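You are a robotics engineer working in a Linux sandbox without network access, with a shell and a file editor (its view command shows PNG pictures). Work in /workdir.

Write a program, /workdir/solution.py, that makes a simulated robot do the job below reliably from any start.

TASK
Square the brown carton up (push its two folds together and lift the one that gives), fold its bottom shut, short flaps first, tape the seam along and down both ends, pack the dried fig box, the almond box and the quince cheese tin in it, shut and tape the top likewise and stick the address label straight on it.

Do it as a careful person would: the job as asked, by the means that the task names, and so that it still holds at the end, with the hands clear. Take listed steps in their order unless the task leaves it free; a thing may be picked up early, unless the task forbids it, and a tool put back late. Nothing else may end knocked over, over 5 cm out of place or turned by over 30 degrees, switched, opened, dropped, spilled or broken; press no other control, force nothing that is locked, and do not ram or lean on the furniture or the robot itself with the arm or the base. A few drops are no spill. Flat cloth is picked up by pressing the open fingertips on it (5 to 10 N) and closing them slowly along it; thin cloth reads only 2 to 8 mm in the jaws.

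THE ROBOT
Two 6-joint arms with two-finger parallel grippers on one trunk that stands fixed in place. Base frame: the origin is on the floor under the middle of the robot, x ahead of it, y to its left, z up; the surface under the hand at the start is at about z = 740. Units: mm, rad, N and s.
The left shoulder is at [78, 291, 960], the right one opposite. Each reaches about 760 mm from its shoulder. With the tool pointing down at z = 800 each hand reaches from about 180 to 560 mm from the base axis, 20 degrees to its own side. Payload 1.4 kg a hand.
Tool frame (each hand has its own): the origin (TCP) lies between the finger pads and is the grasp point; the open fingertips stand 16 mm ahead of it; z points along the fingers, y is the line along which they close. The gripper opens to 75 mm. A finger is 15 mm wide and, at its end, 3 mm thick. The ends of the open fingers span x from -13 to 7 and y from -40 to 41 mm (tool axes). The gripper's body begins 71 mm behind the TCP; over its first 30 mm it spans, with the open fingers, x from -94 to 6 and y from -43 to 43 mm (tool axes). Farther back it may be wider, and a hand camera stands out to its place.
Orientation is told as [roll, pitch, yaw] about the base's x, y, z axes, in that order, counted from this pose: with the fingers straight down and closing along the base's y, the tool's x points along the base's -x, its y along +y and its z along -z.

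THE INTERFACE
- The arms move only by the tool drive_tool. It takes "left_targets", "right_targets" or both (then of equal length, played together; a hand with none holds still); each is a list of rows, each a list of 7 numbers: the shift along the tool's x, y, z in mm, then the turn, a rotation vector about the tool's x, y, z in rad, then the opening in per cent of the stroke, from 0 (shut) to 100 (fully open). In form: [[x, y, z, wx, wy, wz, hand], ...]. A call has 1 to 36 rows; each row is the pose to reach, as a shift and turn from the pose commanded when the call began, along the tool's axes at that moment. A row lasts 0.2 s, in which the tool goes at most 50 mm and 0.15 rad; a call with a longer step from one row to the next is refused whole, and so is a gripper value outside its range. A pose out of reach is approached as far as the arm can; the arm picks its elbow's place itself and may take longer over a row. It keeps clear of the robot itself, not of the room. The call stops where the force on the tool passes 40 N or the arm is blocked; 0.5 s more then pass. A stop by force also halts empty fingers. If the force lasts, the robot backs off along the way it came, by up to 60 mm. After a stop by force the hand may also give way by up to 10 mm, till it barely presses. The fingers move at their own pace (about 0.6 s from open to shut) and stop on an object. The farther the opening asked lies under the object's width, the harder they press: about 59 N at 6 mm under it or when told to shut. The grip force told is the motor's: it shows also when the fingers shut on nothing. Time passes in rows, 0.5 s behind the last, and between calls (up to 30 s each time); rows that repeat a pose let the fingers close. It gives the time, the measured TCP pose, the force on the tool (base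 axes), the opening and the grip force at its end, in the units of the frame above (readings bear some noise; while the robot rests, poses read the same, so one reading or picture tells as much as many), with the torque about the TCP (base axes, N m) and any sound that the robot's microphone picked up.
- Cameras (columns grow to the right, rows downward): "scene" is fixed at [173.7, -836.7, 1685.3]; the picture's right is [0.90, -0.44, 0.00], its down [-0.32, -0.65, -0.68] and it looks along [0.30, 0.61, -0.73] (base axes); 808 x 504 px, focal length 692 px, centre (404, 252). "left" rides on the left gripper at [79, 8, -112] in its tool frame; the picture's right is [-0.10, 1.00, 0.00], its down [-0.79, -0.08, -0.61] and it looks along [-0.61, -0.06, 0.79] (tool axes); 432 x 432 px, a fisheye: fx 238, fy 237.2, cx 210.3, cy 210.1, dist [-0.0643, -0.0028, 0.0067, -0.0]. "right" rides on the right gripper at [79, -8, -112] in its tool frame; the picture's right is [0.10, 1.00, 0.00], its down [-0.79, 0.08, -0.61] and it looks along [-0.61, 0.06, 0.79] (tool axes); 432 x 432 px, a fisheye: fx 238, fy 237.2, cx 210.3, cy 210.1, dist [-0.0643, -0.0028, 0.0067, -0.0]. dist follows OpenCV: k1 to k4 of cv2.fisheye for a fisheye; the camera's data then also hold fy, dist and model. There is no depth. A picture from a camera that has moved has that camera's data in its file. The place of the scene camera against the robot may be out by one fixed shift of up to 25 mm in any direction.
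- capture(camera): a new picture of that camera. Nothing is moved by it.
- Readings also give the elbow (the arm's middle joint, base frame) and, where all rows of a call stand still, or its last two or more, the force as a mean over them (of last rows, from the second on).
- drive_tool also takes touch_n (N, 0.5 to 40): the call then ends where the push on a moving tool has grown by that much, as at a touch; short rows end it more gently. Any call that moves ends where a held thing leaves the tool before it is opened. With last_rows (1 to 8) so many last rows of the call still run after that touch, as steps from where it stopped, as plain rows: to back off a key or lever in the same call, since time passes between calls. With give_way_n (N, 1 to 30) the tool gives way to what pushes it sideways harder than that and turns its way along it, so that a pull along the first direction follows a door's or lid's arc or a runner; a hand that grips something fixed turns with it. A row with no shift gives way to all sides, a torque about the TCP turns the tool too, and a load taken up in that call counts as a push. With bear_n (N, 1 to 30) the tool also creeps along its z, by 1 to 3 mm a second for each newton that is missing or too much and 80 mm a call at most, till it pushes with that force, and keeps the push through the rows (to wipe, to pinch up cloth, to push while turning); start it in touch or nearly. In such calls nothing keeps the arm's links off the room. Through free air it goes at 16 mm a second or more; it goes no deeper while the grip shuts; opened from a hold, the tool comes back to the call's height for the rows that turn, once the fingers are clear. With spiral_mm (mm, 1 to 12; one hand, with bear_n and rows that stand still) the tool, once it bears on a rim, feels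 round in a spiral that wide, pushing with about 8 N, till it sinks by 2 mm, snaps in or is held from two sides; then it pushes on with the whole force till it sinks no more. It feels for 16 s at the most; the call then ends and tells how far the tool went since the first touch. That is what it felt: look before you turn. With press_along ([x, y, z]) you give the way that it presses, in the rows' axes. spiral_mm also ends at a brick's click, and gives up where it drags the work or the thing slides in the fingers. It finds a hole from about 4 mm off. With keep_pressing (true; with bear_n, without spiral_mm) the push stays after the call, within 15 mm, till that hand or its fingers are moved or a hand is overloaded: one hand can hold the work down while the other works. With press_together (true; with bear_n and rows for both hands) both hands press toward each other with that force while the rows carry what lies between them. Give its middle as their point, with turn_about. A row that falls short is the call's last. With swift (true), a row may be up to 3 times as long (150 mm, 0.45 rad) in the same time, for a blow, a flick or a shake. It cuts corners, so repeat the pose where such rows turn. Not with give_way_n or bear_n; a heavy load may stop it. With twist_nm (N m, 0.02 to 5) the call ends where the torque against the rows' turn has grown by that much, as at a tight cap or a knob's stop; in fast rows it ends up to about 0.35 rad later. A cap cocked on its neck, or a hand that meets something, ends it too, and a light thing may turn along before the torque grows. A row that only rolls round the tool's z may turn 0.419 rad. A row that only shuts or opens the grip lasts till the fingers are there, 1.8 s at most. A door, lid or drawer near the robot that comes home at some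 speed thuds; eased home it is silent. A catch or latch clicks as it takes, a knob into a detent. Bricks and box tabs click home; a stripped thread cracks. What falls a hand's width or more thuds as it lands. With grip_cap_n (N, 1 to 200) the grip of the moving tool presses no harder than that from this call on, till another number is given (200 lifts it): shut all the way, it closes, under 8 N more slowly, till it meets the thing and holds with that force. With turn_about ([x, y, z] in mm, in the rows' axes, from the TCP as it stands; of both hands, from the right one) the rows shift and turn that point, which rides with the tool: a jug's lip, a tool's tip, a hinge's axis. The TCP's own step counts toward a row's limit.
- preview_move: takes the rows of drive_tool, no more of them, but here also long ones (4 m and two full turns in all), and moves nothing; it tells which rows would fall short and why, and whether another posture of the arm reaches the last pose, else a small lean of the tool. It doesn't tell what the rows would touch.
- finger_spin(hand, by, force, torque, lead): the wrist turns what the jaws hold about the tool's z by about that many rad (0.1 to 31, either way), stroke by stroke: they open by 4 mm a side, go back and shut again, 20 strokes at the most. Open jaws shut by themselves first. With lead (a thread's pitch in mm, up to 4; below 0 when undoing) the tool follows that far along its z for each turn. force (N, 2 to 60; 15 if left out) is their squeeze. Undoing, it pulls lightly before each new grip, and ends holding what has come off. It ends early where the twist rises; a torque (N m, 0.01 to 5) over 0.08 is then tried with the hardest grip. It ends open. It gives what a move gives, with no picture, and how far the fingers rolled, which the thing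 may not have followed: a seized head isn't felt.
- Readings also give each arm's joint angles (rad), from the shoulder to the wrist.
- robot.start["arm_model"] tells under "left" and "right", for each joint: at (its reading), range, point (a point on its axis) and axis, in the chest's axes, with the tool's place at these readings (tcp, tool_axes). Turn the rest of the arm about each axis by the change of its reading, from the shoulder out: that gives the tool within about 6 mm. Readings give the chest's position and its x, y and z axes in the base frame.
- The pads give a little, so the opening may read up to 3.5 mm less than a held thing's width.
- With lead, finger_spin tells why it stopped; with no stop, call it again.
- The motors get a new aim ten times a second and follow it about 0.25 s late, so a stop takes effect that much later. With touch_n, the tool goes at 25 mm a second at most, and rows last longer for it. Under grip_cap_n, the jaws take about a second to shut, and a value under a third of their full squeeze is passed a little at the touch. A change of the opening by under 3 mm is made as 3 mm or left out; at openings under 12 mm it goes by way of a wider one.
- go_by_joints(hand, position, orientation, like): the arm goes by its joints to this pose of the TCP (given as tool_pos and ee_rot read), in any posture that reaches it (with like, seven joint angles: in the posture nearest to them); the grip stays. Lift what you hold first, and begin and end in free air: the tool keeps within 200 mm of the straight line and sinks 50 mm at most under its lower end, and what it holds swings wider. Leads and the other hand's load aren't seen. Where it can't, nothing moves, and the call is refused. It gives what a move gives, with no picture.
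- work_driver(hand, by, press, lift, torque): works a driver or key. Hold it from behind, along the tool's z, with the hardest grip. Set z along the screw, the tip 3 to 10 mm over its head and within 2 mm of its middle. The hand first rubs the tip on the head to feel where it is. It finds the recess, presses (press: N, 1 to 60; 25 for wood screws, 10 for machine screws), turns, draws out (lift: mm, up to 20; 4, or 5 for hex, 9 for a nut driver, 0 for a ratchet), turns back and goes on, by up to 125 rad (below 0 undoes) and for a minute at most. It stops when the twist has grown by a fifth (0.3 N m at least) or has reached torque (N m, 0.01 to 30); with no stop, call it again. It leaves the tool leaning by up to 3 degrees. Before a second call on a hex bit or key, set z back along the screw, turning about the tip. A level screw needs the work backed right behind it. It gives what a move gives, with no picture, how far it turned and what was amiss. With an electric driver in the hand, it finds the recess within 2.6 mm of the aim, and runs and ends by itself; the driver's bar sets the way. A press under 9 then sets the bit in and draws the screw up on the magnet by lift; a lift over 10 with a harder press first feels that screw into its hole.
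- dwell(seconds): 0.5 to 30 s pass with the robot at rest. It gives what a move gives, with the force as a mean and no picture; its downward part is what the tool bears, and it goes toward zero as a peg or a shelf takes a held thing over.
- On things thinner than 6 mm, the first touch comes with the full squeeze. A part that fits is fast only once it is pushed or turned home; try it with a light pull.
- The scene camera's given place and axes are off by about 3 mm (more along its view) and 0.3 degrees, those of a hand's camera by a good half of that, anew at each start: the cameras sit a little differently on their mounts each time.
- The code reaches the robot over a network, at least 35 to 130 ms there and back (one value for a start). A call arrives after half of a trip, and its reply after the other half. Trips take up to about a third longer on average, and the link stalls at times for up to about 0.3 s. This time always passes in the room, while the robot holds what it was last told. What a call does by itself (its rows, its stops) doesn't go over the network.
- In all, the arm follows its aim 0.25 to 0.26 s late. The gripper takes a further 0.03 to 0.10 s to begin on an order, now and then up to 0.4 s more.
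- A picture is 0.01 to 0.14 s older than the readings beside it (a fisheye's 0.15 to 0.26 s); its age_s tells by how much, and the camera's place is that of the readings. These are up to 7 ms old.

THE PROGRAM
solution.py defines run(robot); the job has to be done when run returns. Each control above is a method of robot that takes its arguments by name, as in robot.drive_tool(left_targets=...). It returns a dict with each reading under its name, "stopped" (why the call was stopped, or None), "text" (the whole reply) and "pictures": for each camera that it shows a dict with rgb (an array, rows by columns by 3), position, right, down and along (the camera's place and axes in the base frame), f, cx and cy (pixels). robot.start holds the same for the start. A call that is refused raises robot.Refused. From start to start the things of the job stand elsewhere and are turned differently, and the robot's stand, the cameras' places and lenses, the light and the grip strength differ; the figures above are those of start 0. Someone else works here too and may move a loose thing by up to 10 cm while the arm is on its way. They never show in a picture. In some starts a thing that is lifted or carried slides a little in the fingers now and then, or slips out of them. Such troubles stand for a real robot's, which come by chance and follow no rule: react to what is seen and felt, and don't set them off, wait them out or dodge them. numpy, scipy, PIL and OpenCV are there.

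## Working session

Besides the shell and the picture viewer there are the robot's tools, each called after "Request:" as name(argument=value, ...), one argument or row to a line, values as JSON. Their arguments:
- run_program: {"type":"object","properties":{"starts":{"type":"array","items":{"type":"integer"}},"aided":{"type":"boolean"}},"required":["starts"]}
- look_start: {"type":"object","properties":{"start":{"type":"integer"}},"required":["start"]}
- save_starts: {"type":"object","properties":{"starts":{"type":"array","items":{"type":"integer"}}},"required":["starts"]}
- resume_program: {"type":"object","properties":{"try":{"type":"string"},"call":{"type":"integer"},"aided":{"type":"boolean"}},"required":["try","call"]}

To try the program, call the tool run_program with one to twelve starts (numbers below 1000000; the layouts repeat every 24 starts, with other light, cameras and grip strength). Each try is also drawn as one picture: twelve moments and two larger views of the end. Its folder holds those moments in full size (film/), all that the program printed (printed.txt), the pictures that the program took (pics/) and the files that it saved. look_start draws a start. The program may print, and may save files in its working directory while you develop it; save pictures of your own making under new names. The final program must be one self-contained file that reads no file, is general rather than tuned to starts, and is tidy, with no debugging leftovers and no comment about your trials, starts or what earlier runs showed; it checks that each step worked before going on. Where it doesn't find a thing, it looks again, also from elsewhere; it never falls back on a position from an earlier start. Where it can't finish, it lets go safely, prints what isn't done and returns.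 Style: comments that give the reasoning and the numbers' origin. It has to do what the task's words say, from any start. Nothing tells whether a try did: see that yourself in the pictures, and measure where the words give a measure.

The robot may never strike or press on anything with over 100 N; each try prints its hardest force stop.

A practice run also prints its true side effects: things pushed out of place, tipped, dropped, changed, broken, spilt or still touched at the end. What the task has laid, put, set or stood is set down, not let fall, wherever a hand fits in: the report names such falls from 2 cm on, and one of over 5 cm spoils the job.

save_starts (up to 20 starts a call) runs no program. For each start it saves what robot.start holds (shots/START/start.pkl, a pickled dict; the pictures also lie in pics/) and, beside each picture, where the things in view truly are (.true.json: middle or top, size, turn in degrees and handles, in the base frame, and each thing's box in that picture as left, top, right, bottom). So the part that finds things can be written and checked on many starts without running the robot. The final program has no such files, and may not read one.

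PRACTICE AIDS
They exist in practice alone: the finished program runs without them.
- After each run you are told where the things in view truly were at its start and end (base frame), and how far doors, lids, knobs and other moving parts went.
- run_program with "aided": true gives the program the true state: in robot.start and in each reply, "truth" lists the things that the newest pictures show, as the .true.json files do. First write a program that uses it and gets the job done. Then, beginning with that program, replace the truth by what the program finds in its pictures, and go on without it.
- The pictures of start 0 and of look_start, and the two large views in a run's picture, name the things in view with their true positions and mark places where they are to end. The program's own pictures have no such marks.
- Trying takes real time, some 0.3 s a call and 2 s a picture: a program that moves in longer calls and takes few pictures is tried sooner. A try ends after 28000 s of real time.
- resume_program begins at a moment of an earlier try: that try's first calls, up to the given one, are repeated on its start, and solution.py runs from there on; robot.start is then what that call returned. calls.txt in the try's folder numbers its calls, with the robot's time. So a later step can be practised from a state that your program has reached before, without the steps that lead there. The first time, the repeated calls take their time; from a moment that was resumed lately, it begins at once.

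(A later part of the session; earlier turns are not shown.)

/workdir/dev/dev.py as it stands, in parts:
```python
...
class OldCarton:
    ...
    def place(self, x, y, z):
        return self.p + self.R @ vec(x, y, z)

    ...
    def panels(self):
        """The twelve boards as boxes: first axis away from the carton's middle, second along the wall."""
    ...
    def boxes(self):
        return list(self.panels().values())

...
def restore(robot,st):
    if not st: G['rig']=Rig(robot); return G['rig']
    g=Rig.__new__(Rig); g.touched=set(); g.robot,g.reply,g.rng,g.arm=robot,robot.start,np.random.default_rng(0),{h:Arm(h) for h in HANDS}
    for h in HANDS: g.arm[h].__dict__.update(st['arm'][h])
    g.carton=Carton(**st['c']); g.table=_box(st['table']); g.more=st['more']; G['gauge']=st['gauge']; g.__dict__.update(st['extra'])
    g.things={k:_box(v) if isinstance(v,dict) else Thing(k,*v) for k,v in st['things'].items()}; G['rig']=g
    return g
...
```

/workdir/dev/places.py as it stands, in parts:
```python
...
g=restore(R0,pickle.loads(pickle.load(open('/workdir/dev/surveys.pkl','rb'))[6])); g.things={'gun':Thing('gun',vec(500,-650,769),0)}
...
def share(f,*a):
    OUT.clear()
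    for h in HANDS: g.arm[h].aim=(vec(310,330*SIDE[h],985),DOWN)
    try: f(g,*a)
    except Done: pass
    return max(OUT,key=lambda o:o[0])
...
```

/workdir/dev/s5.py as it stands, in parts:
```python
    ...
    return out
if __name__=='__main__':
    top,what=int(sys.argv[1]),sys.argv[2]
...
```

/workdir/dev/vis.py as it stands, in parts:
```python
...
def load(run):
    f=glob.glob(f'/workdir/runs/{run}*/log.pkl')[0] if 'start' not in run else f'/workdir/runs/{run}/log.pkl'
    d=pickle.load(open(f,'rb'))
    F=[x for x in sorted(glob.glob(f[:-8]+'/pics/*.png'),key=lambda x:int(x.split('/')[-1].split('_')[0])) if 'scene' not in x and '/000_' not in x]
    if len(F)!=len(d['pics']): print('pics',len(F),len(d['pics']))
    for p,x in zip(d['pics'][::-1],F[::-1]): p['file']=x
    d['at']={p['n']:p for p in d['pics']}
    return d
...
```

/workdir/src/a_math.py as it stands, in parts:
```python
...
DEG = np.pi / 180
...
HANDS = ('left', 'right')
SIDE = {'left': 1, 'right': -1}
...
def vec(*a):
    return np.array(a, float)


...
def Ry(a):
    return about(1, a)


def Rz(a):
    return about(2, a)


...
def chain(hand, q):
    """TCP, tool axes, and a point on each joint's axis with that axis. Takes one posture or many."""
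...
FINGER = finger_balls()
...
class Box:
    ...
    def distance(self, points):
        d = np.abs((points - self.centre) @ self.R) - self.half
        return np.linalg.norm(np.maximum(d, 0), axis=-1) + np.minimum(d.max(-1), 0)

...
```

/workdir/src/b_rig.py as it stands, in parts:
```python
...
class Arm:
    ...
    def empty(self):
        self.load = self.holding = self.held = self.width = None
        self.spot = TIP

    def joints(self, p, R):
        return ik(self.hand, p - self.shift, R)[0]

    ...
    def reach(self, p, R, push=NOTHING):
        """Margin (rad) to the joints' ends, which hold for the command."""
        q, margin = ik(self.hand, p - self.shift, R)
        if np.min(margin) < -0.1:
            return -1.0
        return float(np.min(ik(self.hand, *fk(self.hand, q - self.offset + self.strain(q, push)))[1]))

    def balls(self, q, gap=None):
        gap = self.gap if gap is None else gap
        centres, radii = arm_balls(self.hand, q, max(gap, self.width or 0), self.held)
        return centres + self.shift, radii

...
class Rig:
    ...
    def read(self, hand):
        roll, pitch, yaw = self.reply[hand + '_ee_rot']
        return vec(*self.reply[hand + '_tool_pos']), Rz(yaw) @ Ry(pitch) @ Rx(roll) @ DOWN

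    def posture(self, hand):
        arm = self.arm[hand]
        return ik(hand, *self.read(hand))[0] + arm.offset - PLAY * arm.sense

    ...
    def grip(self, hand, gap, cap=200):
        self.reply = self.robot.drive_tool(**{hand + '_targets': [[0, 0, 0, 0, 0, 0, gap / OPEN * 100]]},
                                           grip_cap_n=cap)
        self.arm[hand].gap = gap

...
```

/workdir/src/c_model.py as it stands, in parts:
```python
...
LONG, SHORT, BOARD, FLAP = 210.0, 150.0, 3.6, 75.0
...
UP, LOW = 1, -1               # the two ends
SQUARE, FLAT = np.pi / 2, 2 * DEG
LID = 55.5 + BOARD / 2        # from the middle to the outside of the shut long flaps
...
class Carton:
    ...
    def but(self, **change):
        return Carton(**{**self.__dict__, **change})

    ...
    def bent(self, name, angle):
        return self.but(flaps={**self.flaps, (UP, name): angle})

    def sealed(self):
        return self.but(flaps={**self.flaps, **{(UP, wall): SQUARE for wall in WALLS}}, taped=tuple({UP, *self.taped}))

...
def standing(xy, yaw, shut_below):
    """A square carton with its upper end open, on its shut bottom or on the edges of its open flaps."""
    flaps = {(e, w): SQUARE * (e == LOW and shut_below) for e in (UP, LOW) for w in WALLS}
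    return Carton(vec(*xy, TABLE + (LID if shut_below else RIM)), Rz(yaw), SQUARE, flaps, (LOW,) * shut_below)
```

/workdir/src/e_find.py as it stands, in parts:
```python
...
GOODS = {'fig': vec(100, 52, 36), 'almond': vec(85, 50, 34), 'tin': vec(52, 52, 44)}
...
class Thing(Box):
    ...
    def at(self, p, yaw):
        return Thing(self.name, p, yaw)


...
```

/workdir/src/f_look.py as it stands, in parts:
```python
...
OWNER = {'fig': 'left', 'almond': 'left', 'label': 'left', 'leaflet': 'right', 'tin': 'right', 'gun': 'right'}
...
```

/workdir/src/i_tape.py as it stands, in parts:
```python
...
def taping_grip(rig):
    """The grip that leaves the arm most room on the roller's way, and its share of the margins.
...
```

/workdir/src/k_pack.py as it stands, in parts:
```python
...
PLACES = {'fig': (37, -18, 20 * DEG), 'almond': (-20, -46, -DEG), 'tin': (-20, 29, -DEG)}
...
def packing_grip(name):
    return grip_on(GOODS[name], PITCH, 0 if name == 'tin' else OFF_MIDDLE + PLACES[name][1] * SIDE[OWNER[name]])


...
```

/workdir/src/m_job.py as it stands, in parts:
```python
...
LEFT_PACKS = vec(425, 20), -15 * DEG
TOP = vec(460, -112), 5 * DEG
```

```bash
cd /workdir && cat > dev/calls.py <<'E'
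import pickle,sys,numpy as np
run,h,a,b=sys.argv[1],sys.argv[2],int(sys.argv[3]),int(sys.argv[4]); d=pickle.load(open(f'/workdir/runs/{run}/log.pkl','rb')); P={(p['n'],p['h']):p for p in d.get('plays',[])}
for e in d['log']:
    if a<=e['n']<=b and e['name']!='capture':
        r=e['r']; p=P.get((e['n'],h)); f=lambda v:np.round(v).astype(int)
        print(e['n'],[w for w in p['who'] if w not in('w','go','move','tries')][:1] if p else '-',f(r[h+'_tool_pos']),f(np.degrees(r[h+'_ee_rot'])),'F',f(r[h+'_wrist_force']),'w',r[h+'_grip_width'],'miss',f(p['miss']) if p else '',r.get('heard') or '')
E
python3 dev/calls.py 073_start14 left 287 300
```

```text
287 - [462  60 991] [  47  -41 -112] F [-2  1  1] w 44.8 miss  
288 ['travel'] [ 453   14 1011] [  61  -36 -132] F [2 0 2] w 44.8 miss [0 0 0] 
289 ['settle'] [ 453   14 1011] [  61  -36 -132] F [0 0 2] w 44.8 miss [0 0 0] 
291 ['grip_flap'] [476 -40 994] [  62  -36 -132] F [-3  4  1] w 44.8 miss [1 1 5] 
292 ['grip_flap'] [476 -40 994] [  62  -37 -132] F [-3  2  0] w 2.8 miss [2 0 5] 
293 ['shift_open'] [478 -47 994] [  61  -37 -129] F [-3  3 -1] w 2.8 miss [-1  0  0] 
294 ['shift_open'] [480 -46 992] [  62  -37 -129] F [ 0 -1  3] w 2.8 miss [-1 -2  4] 
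295 ['leave_flap'] [482 -47 993] [  62  -37 -130] F [-1  0  2] w 39.6 miss [ 1 -2  5] 
296 ['leave_flap'] [ 456    2 1015] [  61  -37 -129] F [ 2 -3  0] w 39.6 miss [ 2  0 -1] 
297 - [358  61 959] [-49 -24   2] F [-4  0 -2] w 74.8 miss  
298 ['travel'] [ 389  103 1031] [-55  38  39] F [0 1 1] w 74.8 miss [ 1  0 -2] 
299 - [ 389  103 1031] [-55  38  39] F [-1 -1  0] w 74.8 miss  
```

```bash
cd /workdir && cat dev/places.py && export OMP_NUM_THREADS=1 && (python3 dev/places.py 0 '(435,447,459)' '(-66,-78,-90)' '(1,4,7)' 'long tape' > /tmp/p0.txt & python3 dev/places.py 1 '(448,460,472)' '(-100,-112,-124)' '(2,5,8)' 'long tape' > /tmp/p1.txt; wait; paste /tmp/p0.txt /tmp/p1.txt | cut -c1-200)
```

```text
# shares of each step's choose at candidate places. usage: places.py shut 'xs' 'ys' 'yaws' [steps]
import sys,pickle,glob,numpy as np
ns={}; exec(''.join(open(f).read() for f in sorted(glob.glob('/workdir/src/[a-w]*.py')))+open('/workdir/dev/dev.py').read(),ns); globals().update(ns)
class R0: start={}
g=restore(R0,pickle.loads(pickle.load(open('/workdir/dev/surveys.pkl','rb'))[6])); g.things={'gun':Thing('gun',vec(500,-650,769),0)}
for h in HANDS: g.arm[h].offset[:]=0; g.arm[h].shift[:]=0
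OUT=[]; ch=Rig.choose
class Done(Exception): pass
def choose(s,h,*a,**k):
    r=ch(s,h,*a,**k); OUT.append((r[0],r[1])); return r
def done(*a,**k): raise Done
Rig.choose=choose; Rig.rest=lambda *a:None; Rig.come=done
def share(f,*a):
    OUT.clear()
    for h in HANDS: g.arm[h].aim=(vec(310,330*SIDE[h],985),DOWN)
    try: f(g,*a)
    except Done: pass
    return max(OUT,key=lambda o:o[0])
shut=int(sys.argv[1]); steps=(sys.argv[5] if len(sys.argv)>5 else 'short long tape').split()
for x,y,yaw in product(*[eval(a) for a in sys.argv[2:5]]):
    c=standing(vec(x,y),yaw*DEG,shut); s=f'{x} {y} {yaw}:'; g.arm['right'].empty()
    if 'short' in steps:
        for w in ('right','left'):
            g.carton=c; s+=f' cr{w[0]} {share(crease,w,w)[0]:.2f}'; g.carton=c.bent(w,48*DEG); s+=f' ob {share(overbend,w,w)[0]:.2f}'; c=c.bent(w,SQUARE)
    c=c.bent('left',SQUARE).bent('right',SQUARE)
    if 'long' in steps:
        g.carton=c; r=share(bend_long,'far'); s+=f' | far {r[0]:.2f} {r[1][-1]/DEG:.0f}'; g.carton=c.bent('far',38*DEG); s+=f" near {share(crease,'right','near')[0]:.2f}"
    if 'tape' in steps:
        g.carton=c.bent('far',38*DEG).bent('near',46*DEG); r=share(hold_shut); s+=f' | shut {r[0]:.2f}'; g.carton=c.sealed()
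        sh,(grip,)=taping_grip(g); s+=f' grip {sh:.2f} {np.arcsin(grip[1][0,2])/DEG:.0f}'; carry(g,'right','gun',grip); ro=Roller(g)
        sh,(t,)=ch(g,'right', [((85 - tilt) / 40, tilt * DEG) for tilt in range(70, 86, 3)],lambda tilt: ro.ways(*left_wall(tilt)), [], HANDLE_WIDTH, room=12, other=False)
        s+=f' steep {sh:.2f} {t/DEG:.0f} beside {share(hold_beside,ro.ways(*left_wall(t)))[0]:.2f}'
    print(s,flush=True)
435 -66 1: | far 1.00 70 near 1.00 | shut 1.00 grip 1.00 -12 steep 1.00 85 beside 1.00	448 -100 2: | far 1.00 70 near 1.00 | shut 1.00 grip 0.79 -4 steep 1.00 79 beside 1.00
435 -66 4: | far 1.00 70 near 0.98 | shut 1.00 grip 1.00 -8 steep 1.00 85 beside 1.00	448 -100 5: | far 1.00 70 near 1.00 | shut 1.00 grip 0.89 2 steep 0.94 76 beside 1.00
435 -66 7: | far 1.00 70 near 1.00 | shut 1.00 grip 1.00 -8 steep 1.00 79 beside 0.72	448 -100 8: | far 1.00 70 near 1.00 | shut 1.00 grip -0.16 6 steep 0.98 70 beside 0.28
435 -78 1: | far 1.00 70 near 0.99 | shut 1.00 grip 1.00 -8 steep 1.00 85 beside 1.00	448 -112 2: | far 1.00 70 near 1.00 | shut 1.00 grip 1.00 -2 steep 1.00 82 beside 1.00
435 -78 4: | far 1.00 70 near 1.00 | shut 1.00 grip 1.00 -8 steep 1.00 85 beside 1.00	448 -112 5: | far 1.00 70 near 1.00 | shut 1.00 grip 0.93 2 steep 0.99 76 beside 0.93
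435 -78 7: | far 1.00 70 near 1.00 | shut 1.00 grip 1.00 -8 steep 1.00 79 beside 0.48	448 -112 8: | far 1.00 70 near 1.00 | shut 1.00 grip -0.09 6 steep 1.00 70 beside 0.10
435 -90 1: | far 1.00 70 near 1.00 | shut 1.00 grip 1.00 -8 steep 1.00 85 beside 0.99	448 -124 2: | far 1.00 70 near 1.00 | shut 0.98 grip 1.00 -2 steep 1.00 82 beside 1.00
435 -90 4: | far 1.00 70 near 1.00 | shut 1.00 grip 1.00 -8 steep 1.00 85 beside 1.00	448 -124 5: | far 1.00 70 near 1.00 | shut 1.00 grip 0.96 2 steep 1.00 76 beside 0.70
435 -90 7: | far 1.00 70 near 1.00 | shut 1.00 grip 1.00 -8 steep 1.00 79 beside 0.57	448 -124 8: | far 1.00 70 near 1.00 | shut 1.00 grip -0.03 6 steep 0.96 70 beside -0.03
447 -66 1: | far 0.99 70 near 1.00 | shut 1.00 grip 0.77 -14 steep 1.00 85 beside 1.00	460 -100 2: | far 1.00 70 near 1.00 | shut 1.00 grip 0.82 -4 steep 1.00 82 beside 1.00
447 -66 4: | far 1.00 70 near 1.00 | shut 1.00 grip 0.99 -8 steep 0.94 85 beside 1.00	460 -100 5: | far 1.00 70 near 1.00 | shut 1.00 grip 1.00 -2 steep 1.00 79 beside 1.00
447 -66 7: | far 1.00 70 near 1.00 | shut 1.00 grip 1.00 -8 steep 1.00 82 beside 0.86	460 -100 8: | far 1.00 70 near 1.00 | shut 1.00 grip 0.72 6 steep 1.00 73 beside 0.70
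447 -78 1: | far 1.00 70 near 1.00 | shut 1.00 grip 1.00 -10 steep 1.00 85 beside 1.00	460 -112 2: | far 1.00 70 near 1.00 | shut 1.00 grip 1.00 -2 steep 1.00 85 beside 1.00
447 -78 4: | far 1.00 70 near 0.99 | shut 1.00 grip 1.00 -8 steep 1.00 85 beside 1.00	460 -112 5: | far 1.00 70 near 1.00 | shut 1.00 grip 1.00 -2 steep 1.00 79 beside 1.00
447 -78 7: | far 1.00 70 near 1.00 | shut 1.00 grip 1.00 -8 steep 1.00 82 beside 0.94	460 -112 8: | far 1.00 70 near 1.00 | shut 1.00 grip 0.78 6 steep 0.99 76 beside 0.71
447 -90 1: | far 1.00 70 near 1.00 | shut 1.00 grip 1.00 -8 steep 1.00 85 beside 1.00	460 -124 2: | far 1.00 70 near 1.00 | shut 1.00 grip 1.00 -2 steep 1.00 85 beside 1.00
447 -90 4: | far 1.00 70 near 1.00 | shut 1.00 grip 1.00 -8 steep 1.00 85 beside 1.00	460 -124 5: | far 1.00 70 near 1.00 | shut 1.00 grip 0.97 -4 steep 0.95 82 beside 1.00
447 -90 7: | far 1.00 70 near 1.00 | shut 1.00 grip 1.00 -8 steep 1.00 82 beside 0.76	460 -124 8: | far 1.00 70 near 1.00 | shut 1.00 grip 0.83 6 steep 1.00 76 beside 0.71
459 -66 1: | far 0.98 70 near 1.00 | shut 1.00 grip 0.63 -14 steep 1.00 82 beside 1.00	472 -100 2: | far 1.00 70 near 1.00 | shut 1.00 grip 0.26 -6 steep 1.00 82 beside 1.00
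459 -66 4: | far 1.00 70 near 1.00 | shut 1.00 grip 1.00 -10 steep 1.00 85 beside 1.00	472 -100 5: | far 1.00 70 near 1.00 | shut 0.96 grip 1.00 -2 steep 1.00 82 beside 0.98
459 -66 7: | far 1.00 70 near 1.00 | shut 1.00 grip 1.00 -8 steep 1.00 85 beside 1.00	472 -100 8: | far 1.00 70 near 1.00 | shut 1.00 grip 1.00 -4 steep 0.94 79 beside 1.00
459 -78 1: | far 1.00 70 near 1.00 | shut 1.00 grip 1.00 -12 steep 1.00 85 beside 1.00	472 -112 2: | far 1.00 70 near 1.00 | shut 1.00 grip 0.97 -2 steep 1.00 82 beside 1.00
459 -78 4: | far 1.00 70 near 1.00 | shut 0.97 grip 1.00 -8 steep 1.00 85 beside 1.00	472 -112 5: | far 1.00 70 near 1.00 | shut 1.00 grip 0.98 -4 steep 1.00 85 beside 1.00
459 -78 7: | far 1.00 70 near 1.00 | shut 1.00 grip 1.00 -8 steep 1.00 85 beside 1.00	472 -112 8: | far 1.00 70 near 1.00 | shut 1.00 grip 1.00 -4 steep 0.93 79 beside 0.88
459 -90 1: | far 1.00 70 near 1.00 | shut 1.00 grip 1.00 -8 steep 1.00 85 beside 1.00	472 -124 2: | far 1.00 70 near 1.00 | shut 1.00 grip 1.00 -2 steep 1.00 85 beside 1.00
459 -90 4: | far 1.00 70 near 1.00 | shut 1.00 grip 1.00 -8 steep 1.00 85 beside 1.00	472 -124 5: | far 1.00 70 near 1.00 | shut 1.00 grip 1.00 -4 steep 1.00 85 beside 1.00
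459 -90 7: | far 1.00 70 near 1.00 | shut 1.00 grip 1.00 -8 steep 1.00 85 beside 0.96	472 -124 8: | far 1.00 70 near 1.00 | shut 1.00 grip 1.00 -4 steep 0.93 79 beside 0.71
```

```bash
cd /workdir && cat > dev/places2.py <<'E'
# min over calibrations of shares. usage: places2.py shut 'list of (x,y,yaw)'
import sys,pickle,glob,numpy as np
src=open('/workdir/dev/places.py').read(); exec(src[:src.index('shut=int')])
S=pickle.load(open('/workdir/dev/surveys.pkl','rb')); shut=int(sys.argv[1])
cal=[(k,pickle.loads(v)['arm']) for k,v in S.items()]
if len(sys.argv)>3:
    for k,a in cal: print(k,*[f"{h[0]} {np.round(a[h]['shift'])} {np.round(a[h]['offset']/DEG,1)}" for h in HANDS])
for x,y,yaw in eval(sys.argv[2]):
    rows=[]
    for k,a in cal:
        for h in HANDS: g.arm[h].offset=a[h]['offset']; g.arm[h].shift=a[h]['shift']
        c=standing(vec(x,y),yaw*DEG,shut).bent('left',SQUARE).bent('right',SQUARE); c=c.but(skew=(92.6 if shut else 87.4)*DEG); g.arm['right'].empty()
        g.carton=c.bent('far',-(3 if shut else 9)*DEG); r=share(bend_long,'far'); g.carton=c.bent('far',38*DEG); n=share(crease,'right','near')[0]
        g.carton=c.sealed(); sh,(grip,)=taping_grip(g); rows.append((r[0],r[1][-1]/DEG,n,sh))
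    A=np.clip(rows,-1,100); print(x,y,yaw,*[f'{n} '+' '.join(f'{v:.1f}' for v in np.sort(A[:,i])[:3]) for i,n in enumerate(('far','| last','| near','| tape'))],flush=True)
E
export OMP_NUM_THREADS=1; (python3 dev/places2.py 0 '[(447,-78,4),(452,-86,5),(447,-92,5),(455,-95,6),(440,-90,4)]' v > /tmp/p0.txt & python3 dev/places2.py 1 '[(460,-112,5),(463,-115,4),(460,-120,3),(468,-120,4),(455,-112,2)]' > /tmp/p1.txt; wait; cat /tmp/p0.txt /tmp/p1.txt | cut -c1-200)
```

```text
0 l [-4. -2.  0.] [ 0.7  0.1  0.1 -1.9  1.7  0.9] r [4. 2. 1.] [ 0.4  0.1  0.6 -0.2  2.1  0.2]
1 l [-1. -2. -5.] [ 0.2  0.   0.1  4.6  1.8 -0.7] r [ 1.  2. -2.] [ 0.1  0.1  0.4  4.1 -0.  -0.6]
2 l [-1. -0. -3.] [ 0.1 -0.5  0.1 -3.  -0.5 -1.6] r [ 1.  0. -1.] [-0.   0.2  0.2 -2.8 -0.1 -0.5]
3 l [10. -2.  4.] [-0.   0.3  0.7 -2.4  0.3 -1.1] r [-10.   2.   3.] [ 0.7 -0.1  0.3 -6.8  2.2  0.7]
4 l [-2. -1. -2.] [ 0.1  0.2  0.   2.9 -0.5  3.1] r [ 2.  1. -6.] [-0.  -0.3  0.6  4.8  1.9 -2.8]
5 l [12. -0. -3.] [ 0.1  0.1 -0.1  3.8  1.7  3.8] r [-12.   0.  -1.] [ 0.9  0.2 -0.2 -4.2  1.8  2. ]
6 l [13. -0. -3.] [-0.1  0.1  0.1  2.8  0.8 -1. ] r [-13.   0.   1.] [ 0.8  0.3 -0.2 -4.1  1.5  1.5]
7 l [-3.  0. -0.] [-0.1  0.3  0.3  0.  -0.   1.6] r [ 3. -0.  0.] [-0.3  0.   0.7  1.  -1.  -1.6]
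8 l [ 6.  1. -4.] [-0.3  0.1 -0.2  2.9 -0.  -2.4] r [-6. -1.  1.] [ 0.1  0.1  0.4 -2.7 -1.8 -1.8]
9 l [-8. -0.  0.] [ 0.4  0.2 -0.2 -1.8  1.4 -0.2] r [8. 0. 0.] [-0.1  0.3  0.4  0.8 -0.5  2.4]
10 l [ 1. -1.  0.] [0.  0.2 0.3 0.6 1.4 1.8] r [-1.  1.  0.] [0.1 0.2 0.1 0.1 0.5 0.1]
13 l [-3. -0. -2.] [-0.4  0.   0.1 -0.5 -1.6 -2.9] r [ 3.  0. -7.] [-0.6 -0.4  0.1  2.  -1.6 -1.2]
447 -78 4 far 0.4 0.4 0.4 | last 70.0 70.0 70.0 | near 1.0 1.0 1.0 | tape 1.0 1.0 1.0
452 -86 5 far 0.6 0.6 0.7 | last 70.0 70.0 70.0 | near 1.0 1.0 1.0 | tape 1.0 1.0 1.0
447 -92 5 far 0.7 0.7 0.7 | last 70.0 70.0 70.0 | near 1.0 1.0 1.0 | tape 1.0 1.0 1.0
455 -95 6 far 0.8 0.8 0.9 | last 70.0 70.0 70.0 | near 1.0 1.0 1.0 | tape 1.0 1.0 1.0
440 -90 4 far 0.6 0.6 0.7 | last 70.0 70.0 70.0 | near 1.0 1.0 1.0 | tape 1.0 1.0 1.0
460 -112 5 far 1.0 1.0 1.0 | last 75.0 75.0 75.0 | near 1.0 1.0 1.0 | tape 1.0 1.0 1.0
463 -115 4 far 1.0 1.0 1.0 | last 75.0 75.0 75.0 | near 1.0 1.0 1.0 | tape 1.0 1.0 1.0
460 -120 3 far 1.0 1.0 1.0 | last 75.0 75.0 75.0 | near 1.0 1.0 1.0 | tape 1.0 1.0 1.0
468 -120 4 far 1.0 1.0 1.0 | last 75.0 75.0 75.0 | near 1.0 1.0 1.0 | tape 1.0 1.0 1.0
455 -112 2 far 1.0 1.0 1.0 | last 75.0 75.0 75.0 | near 1.0 1.0 1.0 | tape 1.0 1.0 1.0
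```

```bash
cd /workdir && export OMP_NUM_THREADS=1; (python3 dev/places.py 0 '(450,460)' '(-90,-102,-114)' '(4,6)' 'short tape' > /tmp/p0.txt & python3 dev/places2.py 0 '[(458,-102,5),(460,-112,5),(452,-96,3.5)]' > /tmp/p1.txt; wait; cat /tmp/p0.txt /tmp/p1.txt | cut -c1-200); dev/L 073_start9 '^taped' 175 | grep -v "choose . 1.00" | sed -E 's/ m[0-9]+ s[0-9.]+ \| err/ e/' | awk '/mark packed/{exit} {print}' | head -75
```

```text
450 -90 4: crr 1.00 ob 0.83 crl 1.00 ob 0.37 | shut 1.00 grip 1.00 -8 steep 1.00 85 beside 1.00
450 -90 6: crr 1.00 ob 0.83 crl 1.00 ob 0.37 | shut 1.00 grip 1.00 -8 steep 1.00 85 beside 0.96
450 -102 4: crr 1.00 ob 0.83 crl 1.00 ob 0.37 | shut 1.00 grip 1.00 -8 steep 1.00 85 beside 1.00
450 -102 6: crr 1.00 ob 0.83 crl 1.00 ob 0.33 | shut 0.99 grip 1.00 -8 steep 1.00 85 beside 0.98
450 -114 4: crr 1.00 ob 0.83 crl 1.00 ob 0.23 | shut 1.00 grip 1.00 -8 steep 1.00 85 beside 1.00
450 -114 6: crr 1.00 ob 0.83 crl 1.00 ob 0.13 | shut 1.00 grip 1.00 -8 steep 1.00 85 beside 0.75
460 -90 4: crr 1.00 ob 0.75 crl 1.00 ob 0.37 | shut 1.00 grip 1.00 -8 steep 1.00 85 beside 0.97
460 -90 6: crr 1.00 ob 0.73 crl 1.00 ob 0.37 | shut 1.00 grip 1.00 -8 steep 1.00 85 beside 1.00
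460 -102 4: crr 1.00 ob 0.82 crl 1.00 ob 0.25 | shut 1.00 grip 1.00 -8 steep 1.00 85 beside 1.00
460 -102 6: crr 1.00 ob 0.77 crl 1.00 ob 0.25 | shut 1.00 grip 1.00 -8 steep 1.00 85 beside 1.00
460 -114 4: crr 1.00 ob 0.83 crl 1.00 ob -0.25 | shut 1.00 grip 1.00 -8 steep 1.00 85 beside 1.00
460 -114 6: crr 1.00 ob 0.82 crl 1.00 ob -100.00 | shut 1.00 grip 1.00 -8 steep 1.00 85 beside 0.88
458 -102 5 far 0.8 0.8 0.8 | last 70.0 70.0 70.0 | near 1.0 1.0 1.0 | tape 1.0 1.0 1.0
460 -112 5 far 0.9 0.9 0.9 | last 70.0 70.0 70.0 | near 1.0 1.0 1.0 | tape 1.0 1.0 1.0
452 -96 3.5 far 0.6 0.6 0.6 | last 70.0 70.0 70.0 | near 1.0 1.0 1.0 | tape 1.0 1.0 1.0
taped t=806 #356
 [#359 r] c=[440 -78 870] yaw 6.3 skew 87 UP n90 l90 f90 r90 e [0 1 -1] [0.1 0.2 0.5] sk-0 -0 -4 -0 -4
 [#359 r] NO FIT | true c=[440 -81 871] yaw 5.7 skew 88 UP n90 l94 f90 r94
== mark btape call 368 t=828 cpu 37
tumble t=828 #368
 choose r 0.99 ((-15 35d 45d))
 choose r 0.99 ((-40 35d 45d))
 choose r 0.99 ((-65 35d 45d))
 choose r 0.99 ((-15 35d 45d))
 [#375 r] c=[439 -78 869] yaw 6.7 skew 87 UP n90 l90 f90 r90 e [-1 1 -3] [-0.1 0.3 1. ] sk-0 -0 -4 -0 ?
 .2268 #377 c=[440 -80 871] yaw 5.7 skew 88 UP n90 l94 f90 r? | l miss [0.2 0.8 -0.7] [0 0 0] w0 rel [-35.5 119.9 35.3] r miss [-0.4 -0. -0.3] [0 1 0] w0 rel [-32.2 -118. 35.7
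 .2269 #379 c=[442 -81 871] yaw 5.8 skew 88 UP n90 l94 f90 r? | l miss [1.3 1.9 0. ] [0 -1 1] w0 rel [-35.3 112.1 36. ] r miss [1.2 -2.6 -0.5] [0 1 -1] w0 rel [-32.5 -109.5 35
 .2270 #381 c=[442 -82 871] yaw 5.6 skew 88 UP n90 l94 f90 r? | l miss [1.4 1.3 0.5] [0 -1 0] w0 rel [-36.4 111. 36.5] r miss [0.8 -2.2 -0.3] [0 0 0] w0 rel [-33.3 -107.6 35.7
 .2272 #383 c=[419 -21 894] yaw -1.2 skew 88 tilt 24 UP n90 l94 f90 r? | l miss [2.2 2.1 1.6] [0 -1 0] w0 rel [-19.2 110.1 45.2] r miss [0.7 0.8 5.7] [1 -1 0] w0 rel [-14.7 -1
 .2272 #385 c=[472 -19 889] yaw -1.5 skew 88 tilt 45 UP n90 l94 f90 r? | l miss [-0.5 -0.6 -0.7] [0 0 0] w0 rel [-0.7 109.6 48. ] r miss [-2.6 1.8 2.5] [0 0 0] w0 rel [2.6 -10
 .2272 #387 c=[503 -16 862] yaw -2.0 skew 88 tilt 67 UP n90 l94 f90 r? | l miss [1.1 -0.7 1.2] [0 -1 0] w0 rel [17.3 107.2 46.3] r miss [-3.8 3.1 -0.2] [0 1 1] w0 rel [19.8 -1
 .2272 #389 c=[491 -17 821] yaw -0.6 skew 88 tilt 89 UP n90 l93 f90 r? | l miss [2. -0.2 3. ] [0 -1 0] w0 rel [33.5 108.3 34. ] r miss [0.5 1.3 5. ] [0 0 1] w0 rel [34.2 -105.
 .2273 #391 c=[490 -17 821] yaw -0.8 skew 88 UP n90 l93 f90 r? | l miss [2.2 -0.2 1.9] [0 -1 0] w0 rel [33.8 108.6 33.3] r miss [0.5 1.5 4. ] [0 0 1] w0 rel [34.9 -104.9 35.4]
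 .2274 #393 c=[490 -17 818] yaw -0.5 skew 88 UP n90 l93 f90 r? | l miss [2.6 0.1 1.6] [0 -1 0] w0 rel [35.1 111.4 35.1] r miss [1.9 0.1 3.6] [0 0 0] w0 rel [36.2 -109.8 37.1]
 .2275 #395 c=[490 -17 818] yaw -0.5 skew 88 UP n90 l93 f90 r? | l miss [0.6 -0.4 -3.4] [0 0 0] w0 rel [32.7 140.9 30.1] r miss [1.2 0.5 2.3] [0 0 0] w0 rel [35.6 -139.4 35.9]
 [#398 r] c=[489 -14 818] yaw -0.1 skew 87 UP n90 l90 f90 r90 e [-1 1 0] [0.4 0.1 0.3] sk-0 -0 -3 -0 ?
tumble t=869 #398
 choose l 0.45 ((-15 40d 45d))
 choose l 0.79 ((-40 35d 45d))
 [#404 r] c=[489 -15 819] yaw 0.5 skew 87 UP n90 l90 f90 r90 e [-1 0 0] [0.2 0.1 0.9] sk-0 -0 -3 -0 ?
 .2268 #406 c=[490 -17 818] yaw -0.5 skew 88 UP n90 l93 f90 r? | l miss [-2.9 -0.2 -1.1] [0 0 0] w0 rel [-45.4 118. 32.3] r miss [1.9 0.6 2.2] [0 -1 0] w0 rel [-36.7 -118.3 35
 .2269 #408 c=[493 -20 818] yaw -0.9 skew 88 UP n90 l93 f90 r? | l miss [2.7 1.9 0.8] [0 -1 0] w0 rel [-43.8 112.5 34.2] r miss [2.9 -2.2 2.3] [0 -1 0] w0 rel [-38.3 -108.8 35
 .2270 #410 c=[494 -20 818] yaw -0.9 skew 88 UP n90 l93 f90 r? | l miss [1.9 1.2 0.9] [0 -1 0] w0 rel [-45.2 111. 34.3] r miss [2.8 -1.5 2.6] [0 -1 0] w0 rel [-39.1 -106.8 36.
 .2272 #412 c=[441 -57 836] yaw -0.5 skew 88 tilt 112 UP n90 l93 f90 r? | l miss [0.2 0.1 1.9] [0 -1 0] w0 rel [-27.9 111.8 46.8] r miss [3.4 -0.7 4.5] [0 -2 0] w0 rel [-22.5 
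 .2272 #414 c=[446 -70 836] yaw -2.2 skew 88 tilt 130 UP n90 l92 f90 r92 | l miss [0.5 -2.5 2.4] [0 -2 -1] w0 rel [-13.6 108.3 54.4] r miss [-1.6 0.1 -0.9] [0 0 0] w0 rel [-7.
 .2272 #416 c=[481 -68 826] yaw -2.6 skew 88 tilt 153 UP n90 l92 f90 r92 | l miss [3.6 -2.1 7.2] [0 -2 0] w0 rel [8.5 107.5 54.2] r miss [-1.1 0.4 3.5] [0 -1 0] w0 rel [13.3 -
 .2272 #418 c=[460 -67 799] yaw -1.7 skew 88 tilt 179 UP n90 l92 f90 r92 | l miss [3. 0.1 4.9] [0 -2 0] w0 rel [30.9 109. 43.1] r miss [-0.3 0.3 2.6] [0 -1 1] w0 rel [33.8 -10
 .2273 #420 c=[459 -67 798] yaw -1.8 skew 88 tilt 179 UP n90 l92 f90 r92 | l miss [2.8 0.1 4.7] [0 -2 0] w0 rel [30.8 108.9 43.6] r miss [-0.6 0. 0.9] [0 -1 1] w0 rel [34.2 -1
 .2274 #422 c=[459 -67 798] yaw -1.7 skew 88 tilt 180 UP n90 l92 f90 r92 | l miss [4.2 0.7 3. ] [0 -2 0] w0 rel [32.7 112.5 42.8] r miss [1.2 -1.1 1.4] [0 -1 0] w0 rel [36.2 -
 .2275 #424 c=[459 -67 798] yaw -1.7 skew 88 tilt 180 UP n90 l92 f90 r91 | l miss [-1.2 -1.8 -2.7] [0 0 0] w0 rel [26.6 140. 37.1] r miss [0.4 0.3 2.1] [0 -1 0] w0 rel [36.3 -
 [#428 r] c=[460 -64 798] yaw -1.7 skew 87 tilt 180 UP n90 l90 f90 r90 e [1 1 0] [0. 0.5 -0.1] sk-0 -0 -2 -0 -1
== mark over call 428 t=908 cpu 42
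pack fig ([425 20] -15d) t=908 #428
 shift_open ([425 20] -15d) t=908 #428
 [#433 l] c=[460 -70 796] yaw -1.9 skew 93 UP n1 l-0 f-1 r-0 e [1 -4 -1] [-0.2 -0. -0.2] sk0 -0 -0 -0 -0
 [#443 l] c=[427 23 795] yaw -14.6 skew 92 UP n2 l-0 f-1 r0 e [1 -2 -2] [0.1 0. 0.1] sk-0 1 -0 -0 0
 set_aside fig .. t=941 #443
 take left fig ([9 0 18] R) t=941 #443
 [#447] fig@[386 239]-11 err [-4. 0.2 -0.1] -0.2
 [#454 l] c=[427 23 798] yaw -15.0 skew 92 UP n1 l-0 f-1 r-0 e [2 -2 0] [0.1 0. -0.2] sk-0 0 -0 -1 -0
 .2331 #456 c=[426 24 798] yaw -14.8 skew 93 UP n1 l-0 f-0 r0 | l miss [-0.4 -1.1 -0.2] [0 0 0] w52 rel [23.5 -34.3 62.8]
 .2332 #458 c=[426 24 798] yaw -14.8 skew 93 UP n1 l-0 f-0 r0 | l miss [-0.4 -2.3 -1. ] [0 1 0] w52 rel [38.7 -35.4 21.9]
 .2335 #461 c=[426 24 798] yaw -14.8 skew 92 UP n1 l-0 f-0 r0 | l miss [-0. -1. 0.7] [0 0 0] w52 rel [38.6 -34. -17.4]
 .2338 #463 c=[427 24 798] yaw -15.6 skew 92 UP n1 l-0 f-0 r0 | l miss [0.2 -0.3 -1. ] [0 -1 0] w59 rel [37.8 -33.6 -19.1]
 .2340 #465 c=[427 24 798] yaw -15.6 skew 93 UP n1 l-0 f-0 r0 | l miss [-0.1 -0.6 -2.3] [0 0 0] w59 rel [6.2 -34.6 150.7]
 [#468 l] c=[429 24 795] yaw -15.4 skew 92 UP n2 l-1 f-1 r0 e [2 -2 -3] [0.2 -0.2 0.2] sk-0 1 -1 -0 0
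pack almond ([425 20] -15d) t=980 #468
 set_aside almond .. t=980 #468
 take left almond ([-19 0 17] R) t=980 #468
 [#471] almond@[380 357]41 err [-2. -1.6 -0.8] 0.4
 [#478 l] c=[429 24 798] yaw -15.6 skew 92 UP n2 l-1 f-1 r-0 e [2 -2 0] [0.1 -0.1 0. ] sk-0 1 -1 -1 -0
 .2331 #480 c=[427 24 798] yaw -15.6 skew 93 UP n1 l-0 f-0 r0 | l miss [-2. 0.4 -3. ] [0 0 0] w50 rel [-9.4 -34.7 51. ]
 .2332 #482 c=[427 24 798] yaw -15.6 skew 92 UP n1 l-0 f-0 r0 | l miss [-1.1 0.2 0.3] [0 0 0] w50 rel [-20.1 -34.6 14.4]
 >> #484 t=1006 the left forearm leant on something, up to 4 N : 
 .2335 #485 c=[428 24 798] yaw -15.5 skew 93 UP n1 l-0 f-2 r0 | l miss [9. -6.4 13.9] [-1 -2 0] w50 rel [-9.2 -38.2 -13.6]
 >> #486 t=1007 the left forearm leant on something, up to 5 N : 
 .2338 #487 c=[428 24 798] yaw -15.6 skew 93 UP n1 l-0 f-3 r0 | l miss [11.8 -8. 13.2] [-2 -2 0] w57 rel [-6. -39. -14.1]
 >> #488 t=1011 the left forearm leant on something, up to 5 N : 
 .2340 #489 c=[428 24 798] yaw -15.5 skew 92 UP n1 l-0 f-1 r0 | l miss [0.8 0.8 -7.7] [1 1 0] w57 rel [5.7 -33.8 136.2]
 [#492 l] c=[429 24 795] yaw -15.5 skew 92 UP n2 l-0 f-2 r0 e [2 -2 -2] [-0. 0. 0.] sk-0 1 -0 -0 0
pack tin ([460 -112] 5d) t=1016 #492
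 shift_open ([460 -112] 5d) t=1016 #492
 [#496 l] c=[426 22 796] yaw -15.5 skew 93 UP n1 l-0 f-2 r0 e [-2 -3 -2] [-0. 0.3 0. ] sk0 0 -0 -0 0
 [#506 l] c=[461 -110 798] yaw 5.6 skew 92 UP n2 l-0 f-2 r-2 e [2 -4 0] [-0.5 -0.2 -0. ] sk-0 1 -0 -1 -2
 set_aside tin .. t=1048 #506
 take right tin ([-4 0 22] R) t=1048 #506
 [#510] tin@[357 -409]-20 err [-2.4 1. -0.3] -0.0
 [#517 r] c=[463 -105 797] yaw 5.8 skew 93 UP n2 l-0 f-2 r-2 e [3 0 0] [-0.2 -0.1 0.2] sk0 0 -0 -0 -2
 .2331 #519 c=[460 -107 798] yaw 5.7 skew 93 UP n2 l-0 f-1 r0 | r miss [2.5 0.7 5.3] [0 -1 0] w51 rel [-2.8 28.4 68.1]
 .2332 #521 c=[460 -107 798] yaw 5.7 skew 93 UP n2 l-0 f-1 r0 | r miss [2.5 1.1 3.6] [0 -1 0] w51 rel [-14.2 28.5 26.4]
```

```bash
cd /workdir && grep -n "def arm_balls" -B32 -A22 src/a_math.py | cut -d- -f2- | cut -c1-190; grep -n "GOODS =\|OWNER =" src/*.py | cut -c1-220; sed -n 3,14p src/c_model.py
```

```text
    M = np.swapaxes(Rz(swing) @ Ry(pitch) @ Rx(aside), -1, -2) @ R
    q = np.stack([-s * swing, q2, q3, pitch - q2 - q3, np.pi / 2 - s * aside,
                  -s * np.arctan2(M[..., 1, 0], M[..., 0, 0])], -1)
    margin = np.minimum(q - RANGE[:, 0], RANGE[:, 1] - q).min(-1)
    margin = np.minimum(margin, 1.4 - np.abs(aside))        # the wrist is singular at a quarter turn aside
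    return q, np.minimum(margin, bend - 0.25 - np.maximum(far - UPPER - FORE, 0) / 100)


def joint_torque(hand, q, force, point):
    """N m at each joint that make the tool push with this force at this point (tool frame)."""
    p, R, points, turns = chain(hand, q)
    return np.einsum('...ij,...j->...i', np.cross(turns, (p + R @ point)[..., None, :] - points), force) / 1000


# ---------------------------------------------------------------- what could collide

def finger_balls():
    """One finger as balls (x, y from its inner face, z, radius): a fin that widens toward the tool's -x."""
    balls = []
    for z, back, r in ((13.5, -10, 2.2), (8, -15, 2.8), (0, -22, 4), (-10, -31, 5.2), (-21, -43, 6.5),
                       (-33, -62, 8.5), (-44, -85, 9), (-58, -96, 12)):
        count = int(np.clip((6 - back) / (2.4 * r), 2, 4))
        balls += [(x, r, z, r) for x in np.linspace(back + r, 6 - r, count)]
    return np.array(balls)


FINGER = finger_balls()
PALM = np.array([(x, y, -72, 13) for x in (-82, -57, -32, -7) for y in (-30, 0, 30)]      # slide plate
                + [(-44, 0, z, 32) for z in (-105, -130, -160)] + [(-82, 0, -92, 14)]     # motor
                + [(x, 0, -117, 8) for x in (0, 20, 40, 60)] + [(87, 0, -121, 20)])       # camera on its rod


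175:def arm_balls(hand, q, gap, held=None):
    """Centres (..., n, 3) and radii of balls that cover the arm, the shoulder last; held adds balls in the tool frame."""
    p, R, points, turns = chain(hand, q)
    fingers = FINGER + vec(0, gap / 2, 0, 0)
    tool = np.vstack([fingers, fingers * vec(1, -1, 1, 1), PALM] + ([] if held is None else [held]))
    shoulder, elbow, fore, wrist = (points[..., i, :] for i in range(1, 5))
    knee = elbow + np.cross((fore - elbow) / FORE, turns[..., 1, :]) * 55      # the forearm is cranked at the elbow
    motor = -SIDE[hand] * turns[..., 4, :]
    links = ([(wrist - motor * 55, 38), ((fore + wrist) / 2, 36)]
             + [(knee + (fore - knee) * t, 40) for t in (1, 0.85, 0.7, 0.5, 0.3, 0.1)]
             + [(shoulder + (elbow - shoulder) * t, 45) for t in (1, 0.75, 0.5, 0.25, 0)])
    centres = np.concatenate([p[..., None, :] + np.einsum('...ij,kj->...ki', R, tool[:, :3]),
                              np.stack([c for c, _ in links], -2)], -2)
    return centres, np.r_[tool[:, 3], [r for _, r in links]]


class Box:
    """A block in the room: its middle, its axes as columns, and its full size."""

    def __init__(self, centre, R, size):
        self.centre, self.R, self.half = np.asarray(centre, float), R, np.asarray(size, float) / 2

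    def distance(self, points):
src/e_find.py:5:GOODS = {'fig': vec(100, 52, 36), 'almond': vec(85, 50, 34), 'tin': vec(52, 52, 44)}
src/f_look.py:11:OWNER = {'fig': 'left', 'almond': 'left', 'label': 'left', 'leaflet': 'right', 'tin': 'right', 'gun': 'right'}
# ---------------------------------------------------------------- the carton

# Measured in the pictures: length and width, the board, the flaps, and their creases' heights from the middle.
LONG, SHORT, BOARD, FLAP = 210.0, 150.0, 3.6, 75.0
CREASE = {'near': 55.5, 'left': 52.0, 'far': 55.5, 'right': 52.0}
WALLS = tuple(CREASE)
UP, LOW = 1, -1               # the two ends
SQUARE, FLAT = np.pi / 2, 2 * DEG
LID = 55.5 + BOARD / 2        # from the middle to the outside of the shut long flaps
RIM = 55.5 + FLAP             # from the middle to the edge of the open long flaps
```

```bash
cd /workdir && cat > dev/pk.py <<'E'
import sys,pickle,glob,numpy as np
ns={}; exec(''.join(open(f).read() for f in sorted(glob.glob('/workdir/src/[a-w]*.py')))+open('/workdir/dev/dev.py').read(),ns); globals().update(ns)
np.set_printoptions(precision=1,suppress=True,linewidth=200)
class R0: start={}
d=pickle.load(open('runs/073_start9/log.pkl','rb')); g=restore(R0,pickle.loads([m for m in d['marks'] if m[0]=='over'][0][2]))
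L={e['n']:e for e in d['log']}
def rep(h,q,c,gap,tag):
    a=g.arm[h]; C,r=a.balls(q,gap); nf=2*len(FINGER); names=['finger']*nf+['plate']*12+['hmotor']*4+['rod']*4+['cam']+['wmotor','wmid']+['fore']*6+['upper']*5
    out={}
    for k,b in c.panels().items():
        if isinstance(k,tuple) and k[0]==LOW: continue
        D=b.distance(C)-r
        for n,v in zip(names,D):
            if v<out.get(n,(14,))[0]: out[n]=(round(v),k[1] if isinstance(k,tuple) else k+'W')
    print(tag,out,'wmotor z',round(C[-13][2]))
if __name__=='__main__':
  for n,h,c in ((460,'left',standing(vec(428,24),-14.8*DEG,True)),(484,'left',standing(vec(429,24),-15.6*DEG,True)),(523,'right',standing(vec(463,-105),5.7*DEG,True))):
    g.reply=L[n]['r']; rep(h,g.posture(h),c,52,n); print('  tcp',g.at(h)[0],'fingers',g.at(h)[1][:,2]*100)
E
python3 dev/pk.py; grep -n "#52[1-9]" runs/073_start9/log.txt | cut -c1-170; grep -c leant runs/073_start9/log.txt;  grep leant runs/07[13]*/log.txt | cut -c1-120
```

```text
460 {'finger': (6, 'farW'), 'wmotor': (13, 'far'), 'cam': (7, 'right')} wmotor z 952
  tcp [448.7 -14.6 794.2] fingers [ 23.5 -37.8 -89.5]
484 {'finger': (12, 'nearW'), 'wmotor': (5, 'far'), 'cam': (7, 'right')} wmotor z 951
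  tcp [408.2  -7.  799.7] fingers [ -6.3 -28.5 -95.6]
523 {'finger': (11, 'near'), 'wmotor': (5, 'far'), 'hmotor': (11, 'right')} wmotor z 951
  tcp [446.9 -79.8 802.6] fingers [ -2.1  31.2 -95. ]
229:      .2332 #521 c=[ 460 -107  798] yaw 5.7 skew 93 UP n2 l-0 f-1 r0 | r miss [2.5 1.1 3.6] [ 0 -1  0] w51 rel [-14.2  28.5  26.4]
230:      .2335 #524 c=[ 460 -107  798] yaw 5.7 skew 93 UP n2 l-0 f-2 r0 | r miss [7.5 1.  7.6] [ 0 -2  0] w51 rel [ -9.4  27.9 -10.9]
231:      .2338 #526 c=[ 460 -107  798] yaw 5.7 skew 92 UP n1 l-0 f-3 r0 | r miss [8.7 0.8 7. ] [ 0 -2  0] w59 rel [ -8.   28.5 -10.9]
232:      .2340 #528 c=[ 460 -107  798] yaw 5.7 skew 93 UP n1 l-0 f-1 r0 | r miss [-0.4 -1.7 -4.2] [-1  0  0] w59 rel [  6.6  27.4 148.9]
3
runs/073_start9/log.txt:   >> #484 t=1006 the left forearm leant on something, up to 4 N : 
runs/073_start9/log.txt:   >> #486 t=1007 the left forearm leant on something, up to 5 N : 
runs/073_start9/log.txt:   >> #488 t=1011 the left forearm leant on something, up to 5 N : 
```

```bash
cd /workdir && cat > dev/pk2.py <<'E'
exec(open('dev/pk.py').read().split("if __name__")[0])
for name,(xy,yaw) in (('almond',LEFT_PACKS),('almond',(vec(425,20),-5*DEG)),('almond',(vec(425,20),5*DEG)),('almond',TOP),('tin',TOP),('tin',(vec(460,-80),-5*DEG))):
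  h=OWNER[name]; size=GOODS[name]; across,along,_=PLACES[name]; grip=packing_grip(name); c=standing(xy,yaw,True); a=g.arm[h]
  for tilt in (-1,3,6):
    def way(height):
        R = c.R @ Ry(-np.interp(height, [45, 130], [tilt*DEG, 8 * DEG])) @ Rz(-SIDE[h] * SQUARE)
        low = size[1] / 2 * abs(np.sin(tilt*DEG)) + size[2] / 2 * np.cos(tilt*DEG)
        p = c.place(np.interp(height, [45, 130], [across, 5]), along, 2 * BOARD - LID + low + height)
        return p + R @ grip[0], R @ grip[1]
    q=a.joints(*way(4)); _,_,pts,turns=chain(h,q); tip=pts[4]+a.shift+SIDE[h]*turns[4]*75
    rep(h,q,c,size[1]+7,f"{name} {xy} {yaw/DEG:.0f} tilt {tilt} reach {min(a.reach(*way(z)) for z in (4,45,130,200)):.2f} end {min(b.distance(tip) for b in c.boxes())-30:.0f}")
E
python3 dev/pk2.py | sed "s/[{}']//g"
```

```text
almond [425.  20.] -15 tilt -1 reach 0.22 end -9 finger: (3, nearW), plate: (13, nearW), hmotor: (9, left), wmotor: (1, far), cam: (13, right) wmotor z 933
almond [425.  20.] -15 tilt 3 reach 0.21 end 4 finger: (-1, nearW), plate: (8, near), hmotor: (9, left), wmotor: (14, far), cam: (13, right) wmotor z 937
almond [425.  20.] -15 tilt 6 reach 0.21 end 14 finger: (-5, nearW), plate: (4, near), hmotor: (7, near), cam: (13, right) wmotor z 941
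almond [425.  20.] -5 tilt -1 reach 0.02 end -3 finger: (3, nearW), plate: (13, nearW), hmotor: (9, left), wmotor: (6, far), cam: (13, right) wmotor z 936
almond [425.  20.] -5 tilt 3 reach 0.01 end 11 finger: (-1, nearW), plate: (8, near), hmotor: (9, left), cam: (13, right) wmotor z 940
almond [425.  20.] -5 tilt 6 reach 0.01 end 21 finger: (-5, nearW), plate: (4, near), hmotor: (7, near), wmid: (13, near), cam: (13, right) wmotor z 943
almond [425.  20.] 5 tilt -1 reach -1.00 end 6 finger: (3, nearW), plate: (13, nearW), hmotor: (9, left), wmotor: (12, far), cam: (13, right) wmotor z 939
almond [425.  20.] 5 tilt 3 reach -1.00 end 20 finger: (-1, nearW), plate: (8, near), hmotor: (9, left), cam: (13, right) wmotor z 943
almond [425.  20.] 5 tilt 6 reach -1.00 end 30 finger: (-5, nearW), plate: (4, near), hmotor: (7, near), wmid: (13, near), cam: (13, right) wmotor z 946
almond [ 460. -112.] 5 tilt -1 reach -1.00 end 16 finger: (3, nearW), plate: (13, nearW), hmotor: (9, left), cam: (13, right) wmotor z 941
almond [ 460. -112.] 5 tilt 3 reach -1.00 end 29 finger: (-1, nearW), plate: (8, near), hmotor: (9, left), cam: (13, right) wmotor z 945
almond [ 460. -112.] 5 tilt 6 reach -1.00 end 39 finger: (-5, nearW), plate: (4, near), hmotor: (7, near), wmid: (13, near), cam: (13, right) wmotor z 947
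tin [ 460. -112.] 5 tilt -1 reach 0.31 end -6 finger: (2, nearW), plate: (13, nearW), wmotor: (3, far), hmotor: (8, right) wmotor z 942
tin [ 460. -112.] 5 tilt 3 reach 0.30 end 8 finger: (-2, nearW), plate: (7, near), hmotor: (8, right) wmotor z 947
tin [ 460. -112.] 5 tilt 6 reach 0.30 end 18 finger: (-6, nearW), plate: (3, near), hmotor: (7, near) wmotor z 950
tin [460. -80.] -5 tilt -1 reach 0.03 end 4 finger: (2, nearW), plate: (13, nearW), wmotor: (10, far), hmotor: (8, right) wmotor z 947
tin [460. -80.] -5 tilt 3 reach 0.02 end 17 finger: (-2, nearW), plate: (7, near), hmotor: (8, right) wmotor z 951
tin [460. -80.] -5 tilt 6 reach 0.01 end 28 finger: (-6, nearW), plate: (3, near), hmotor: (7, near) wmotor z 954
```

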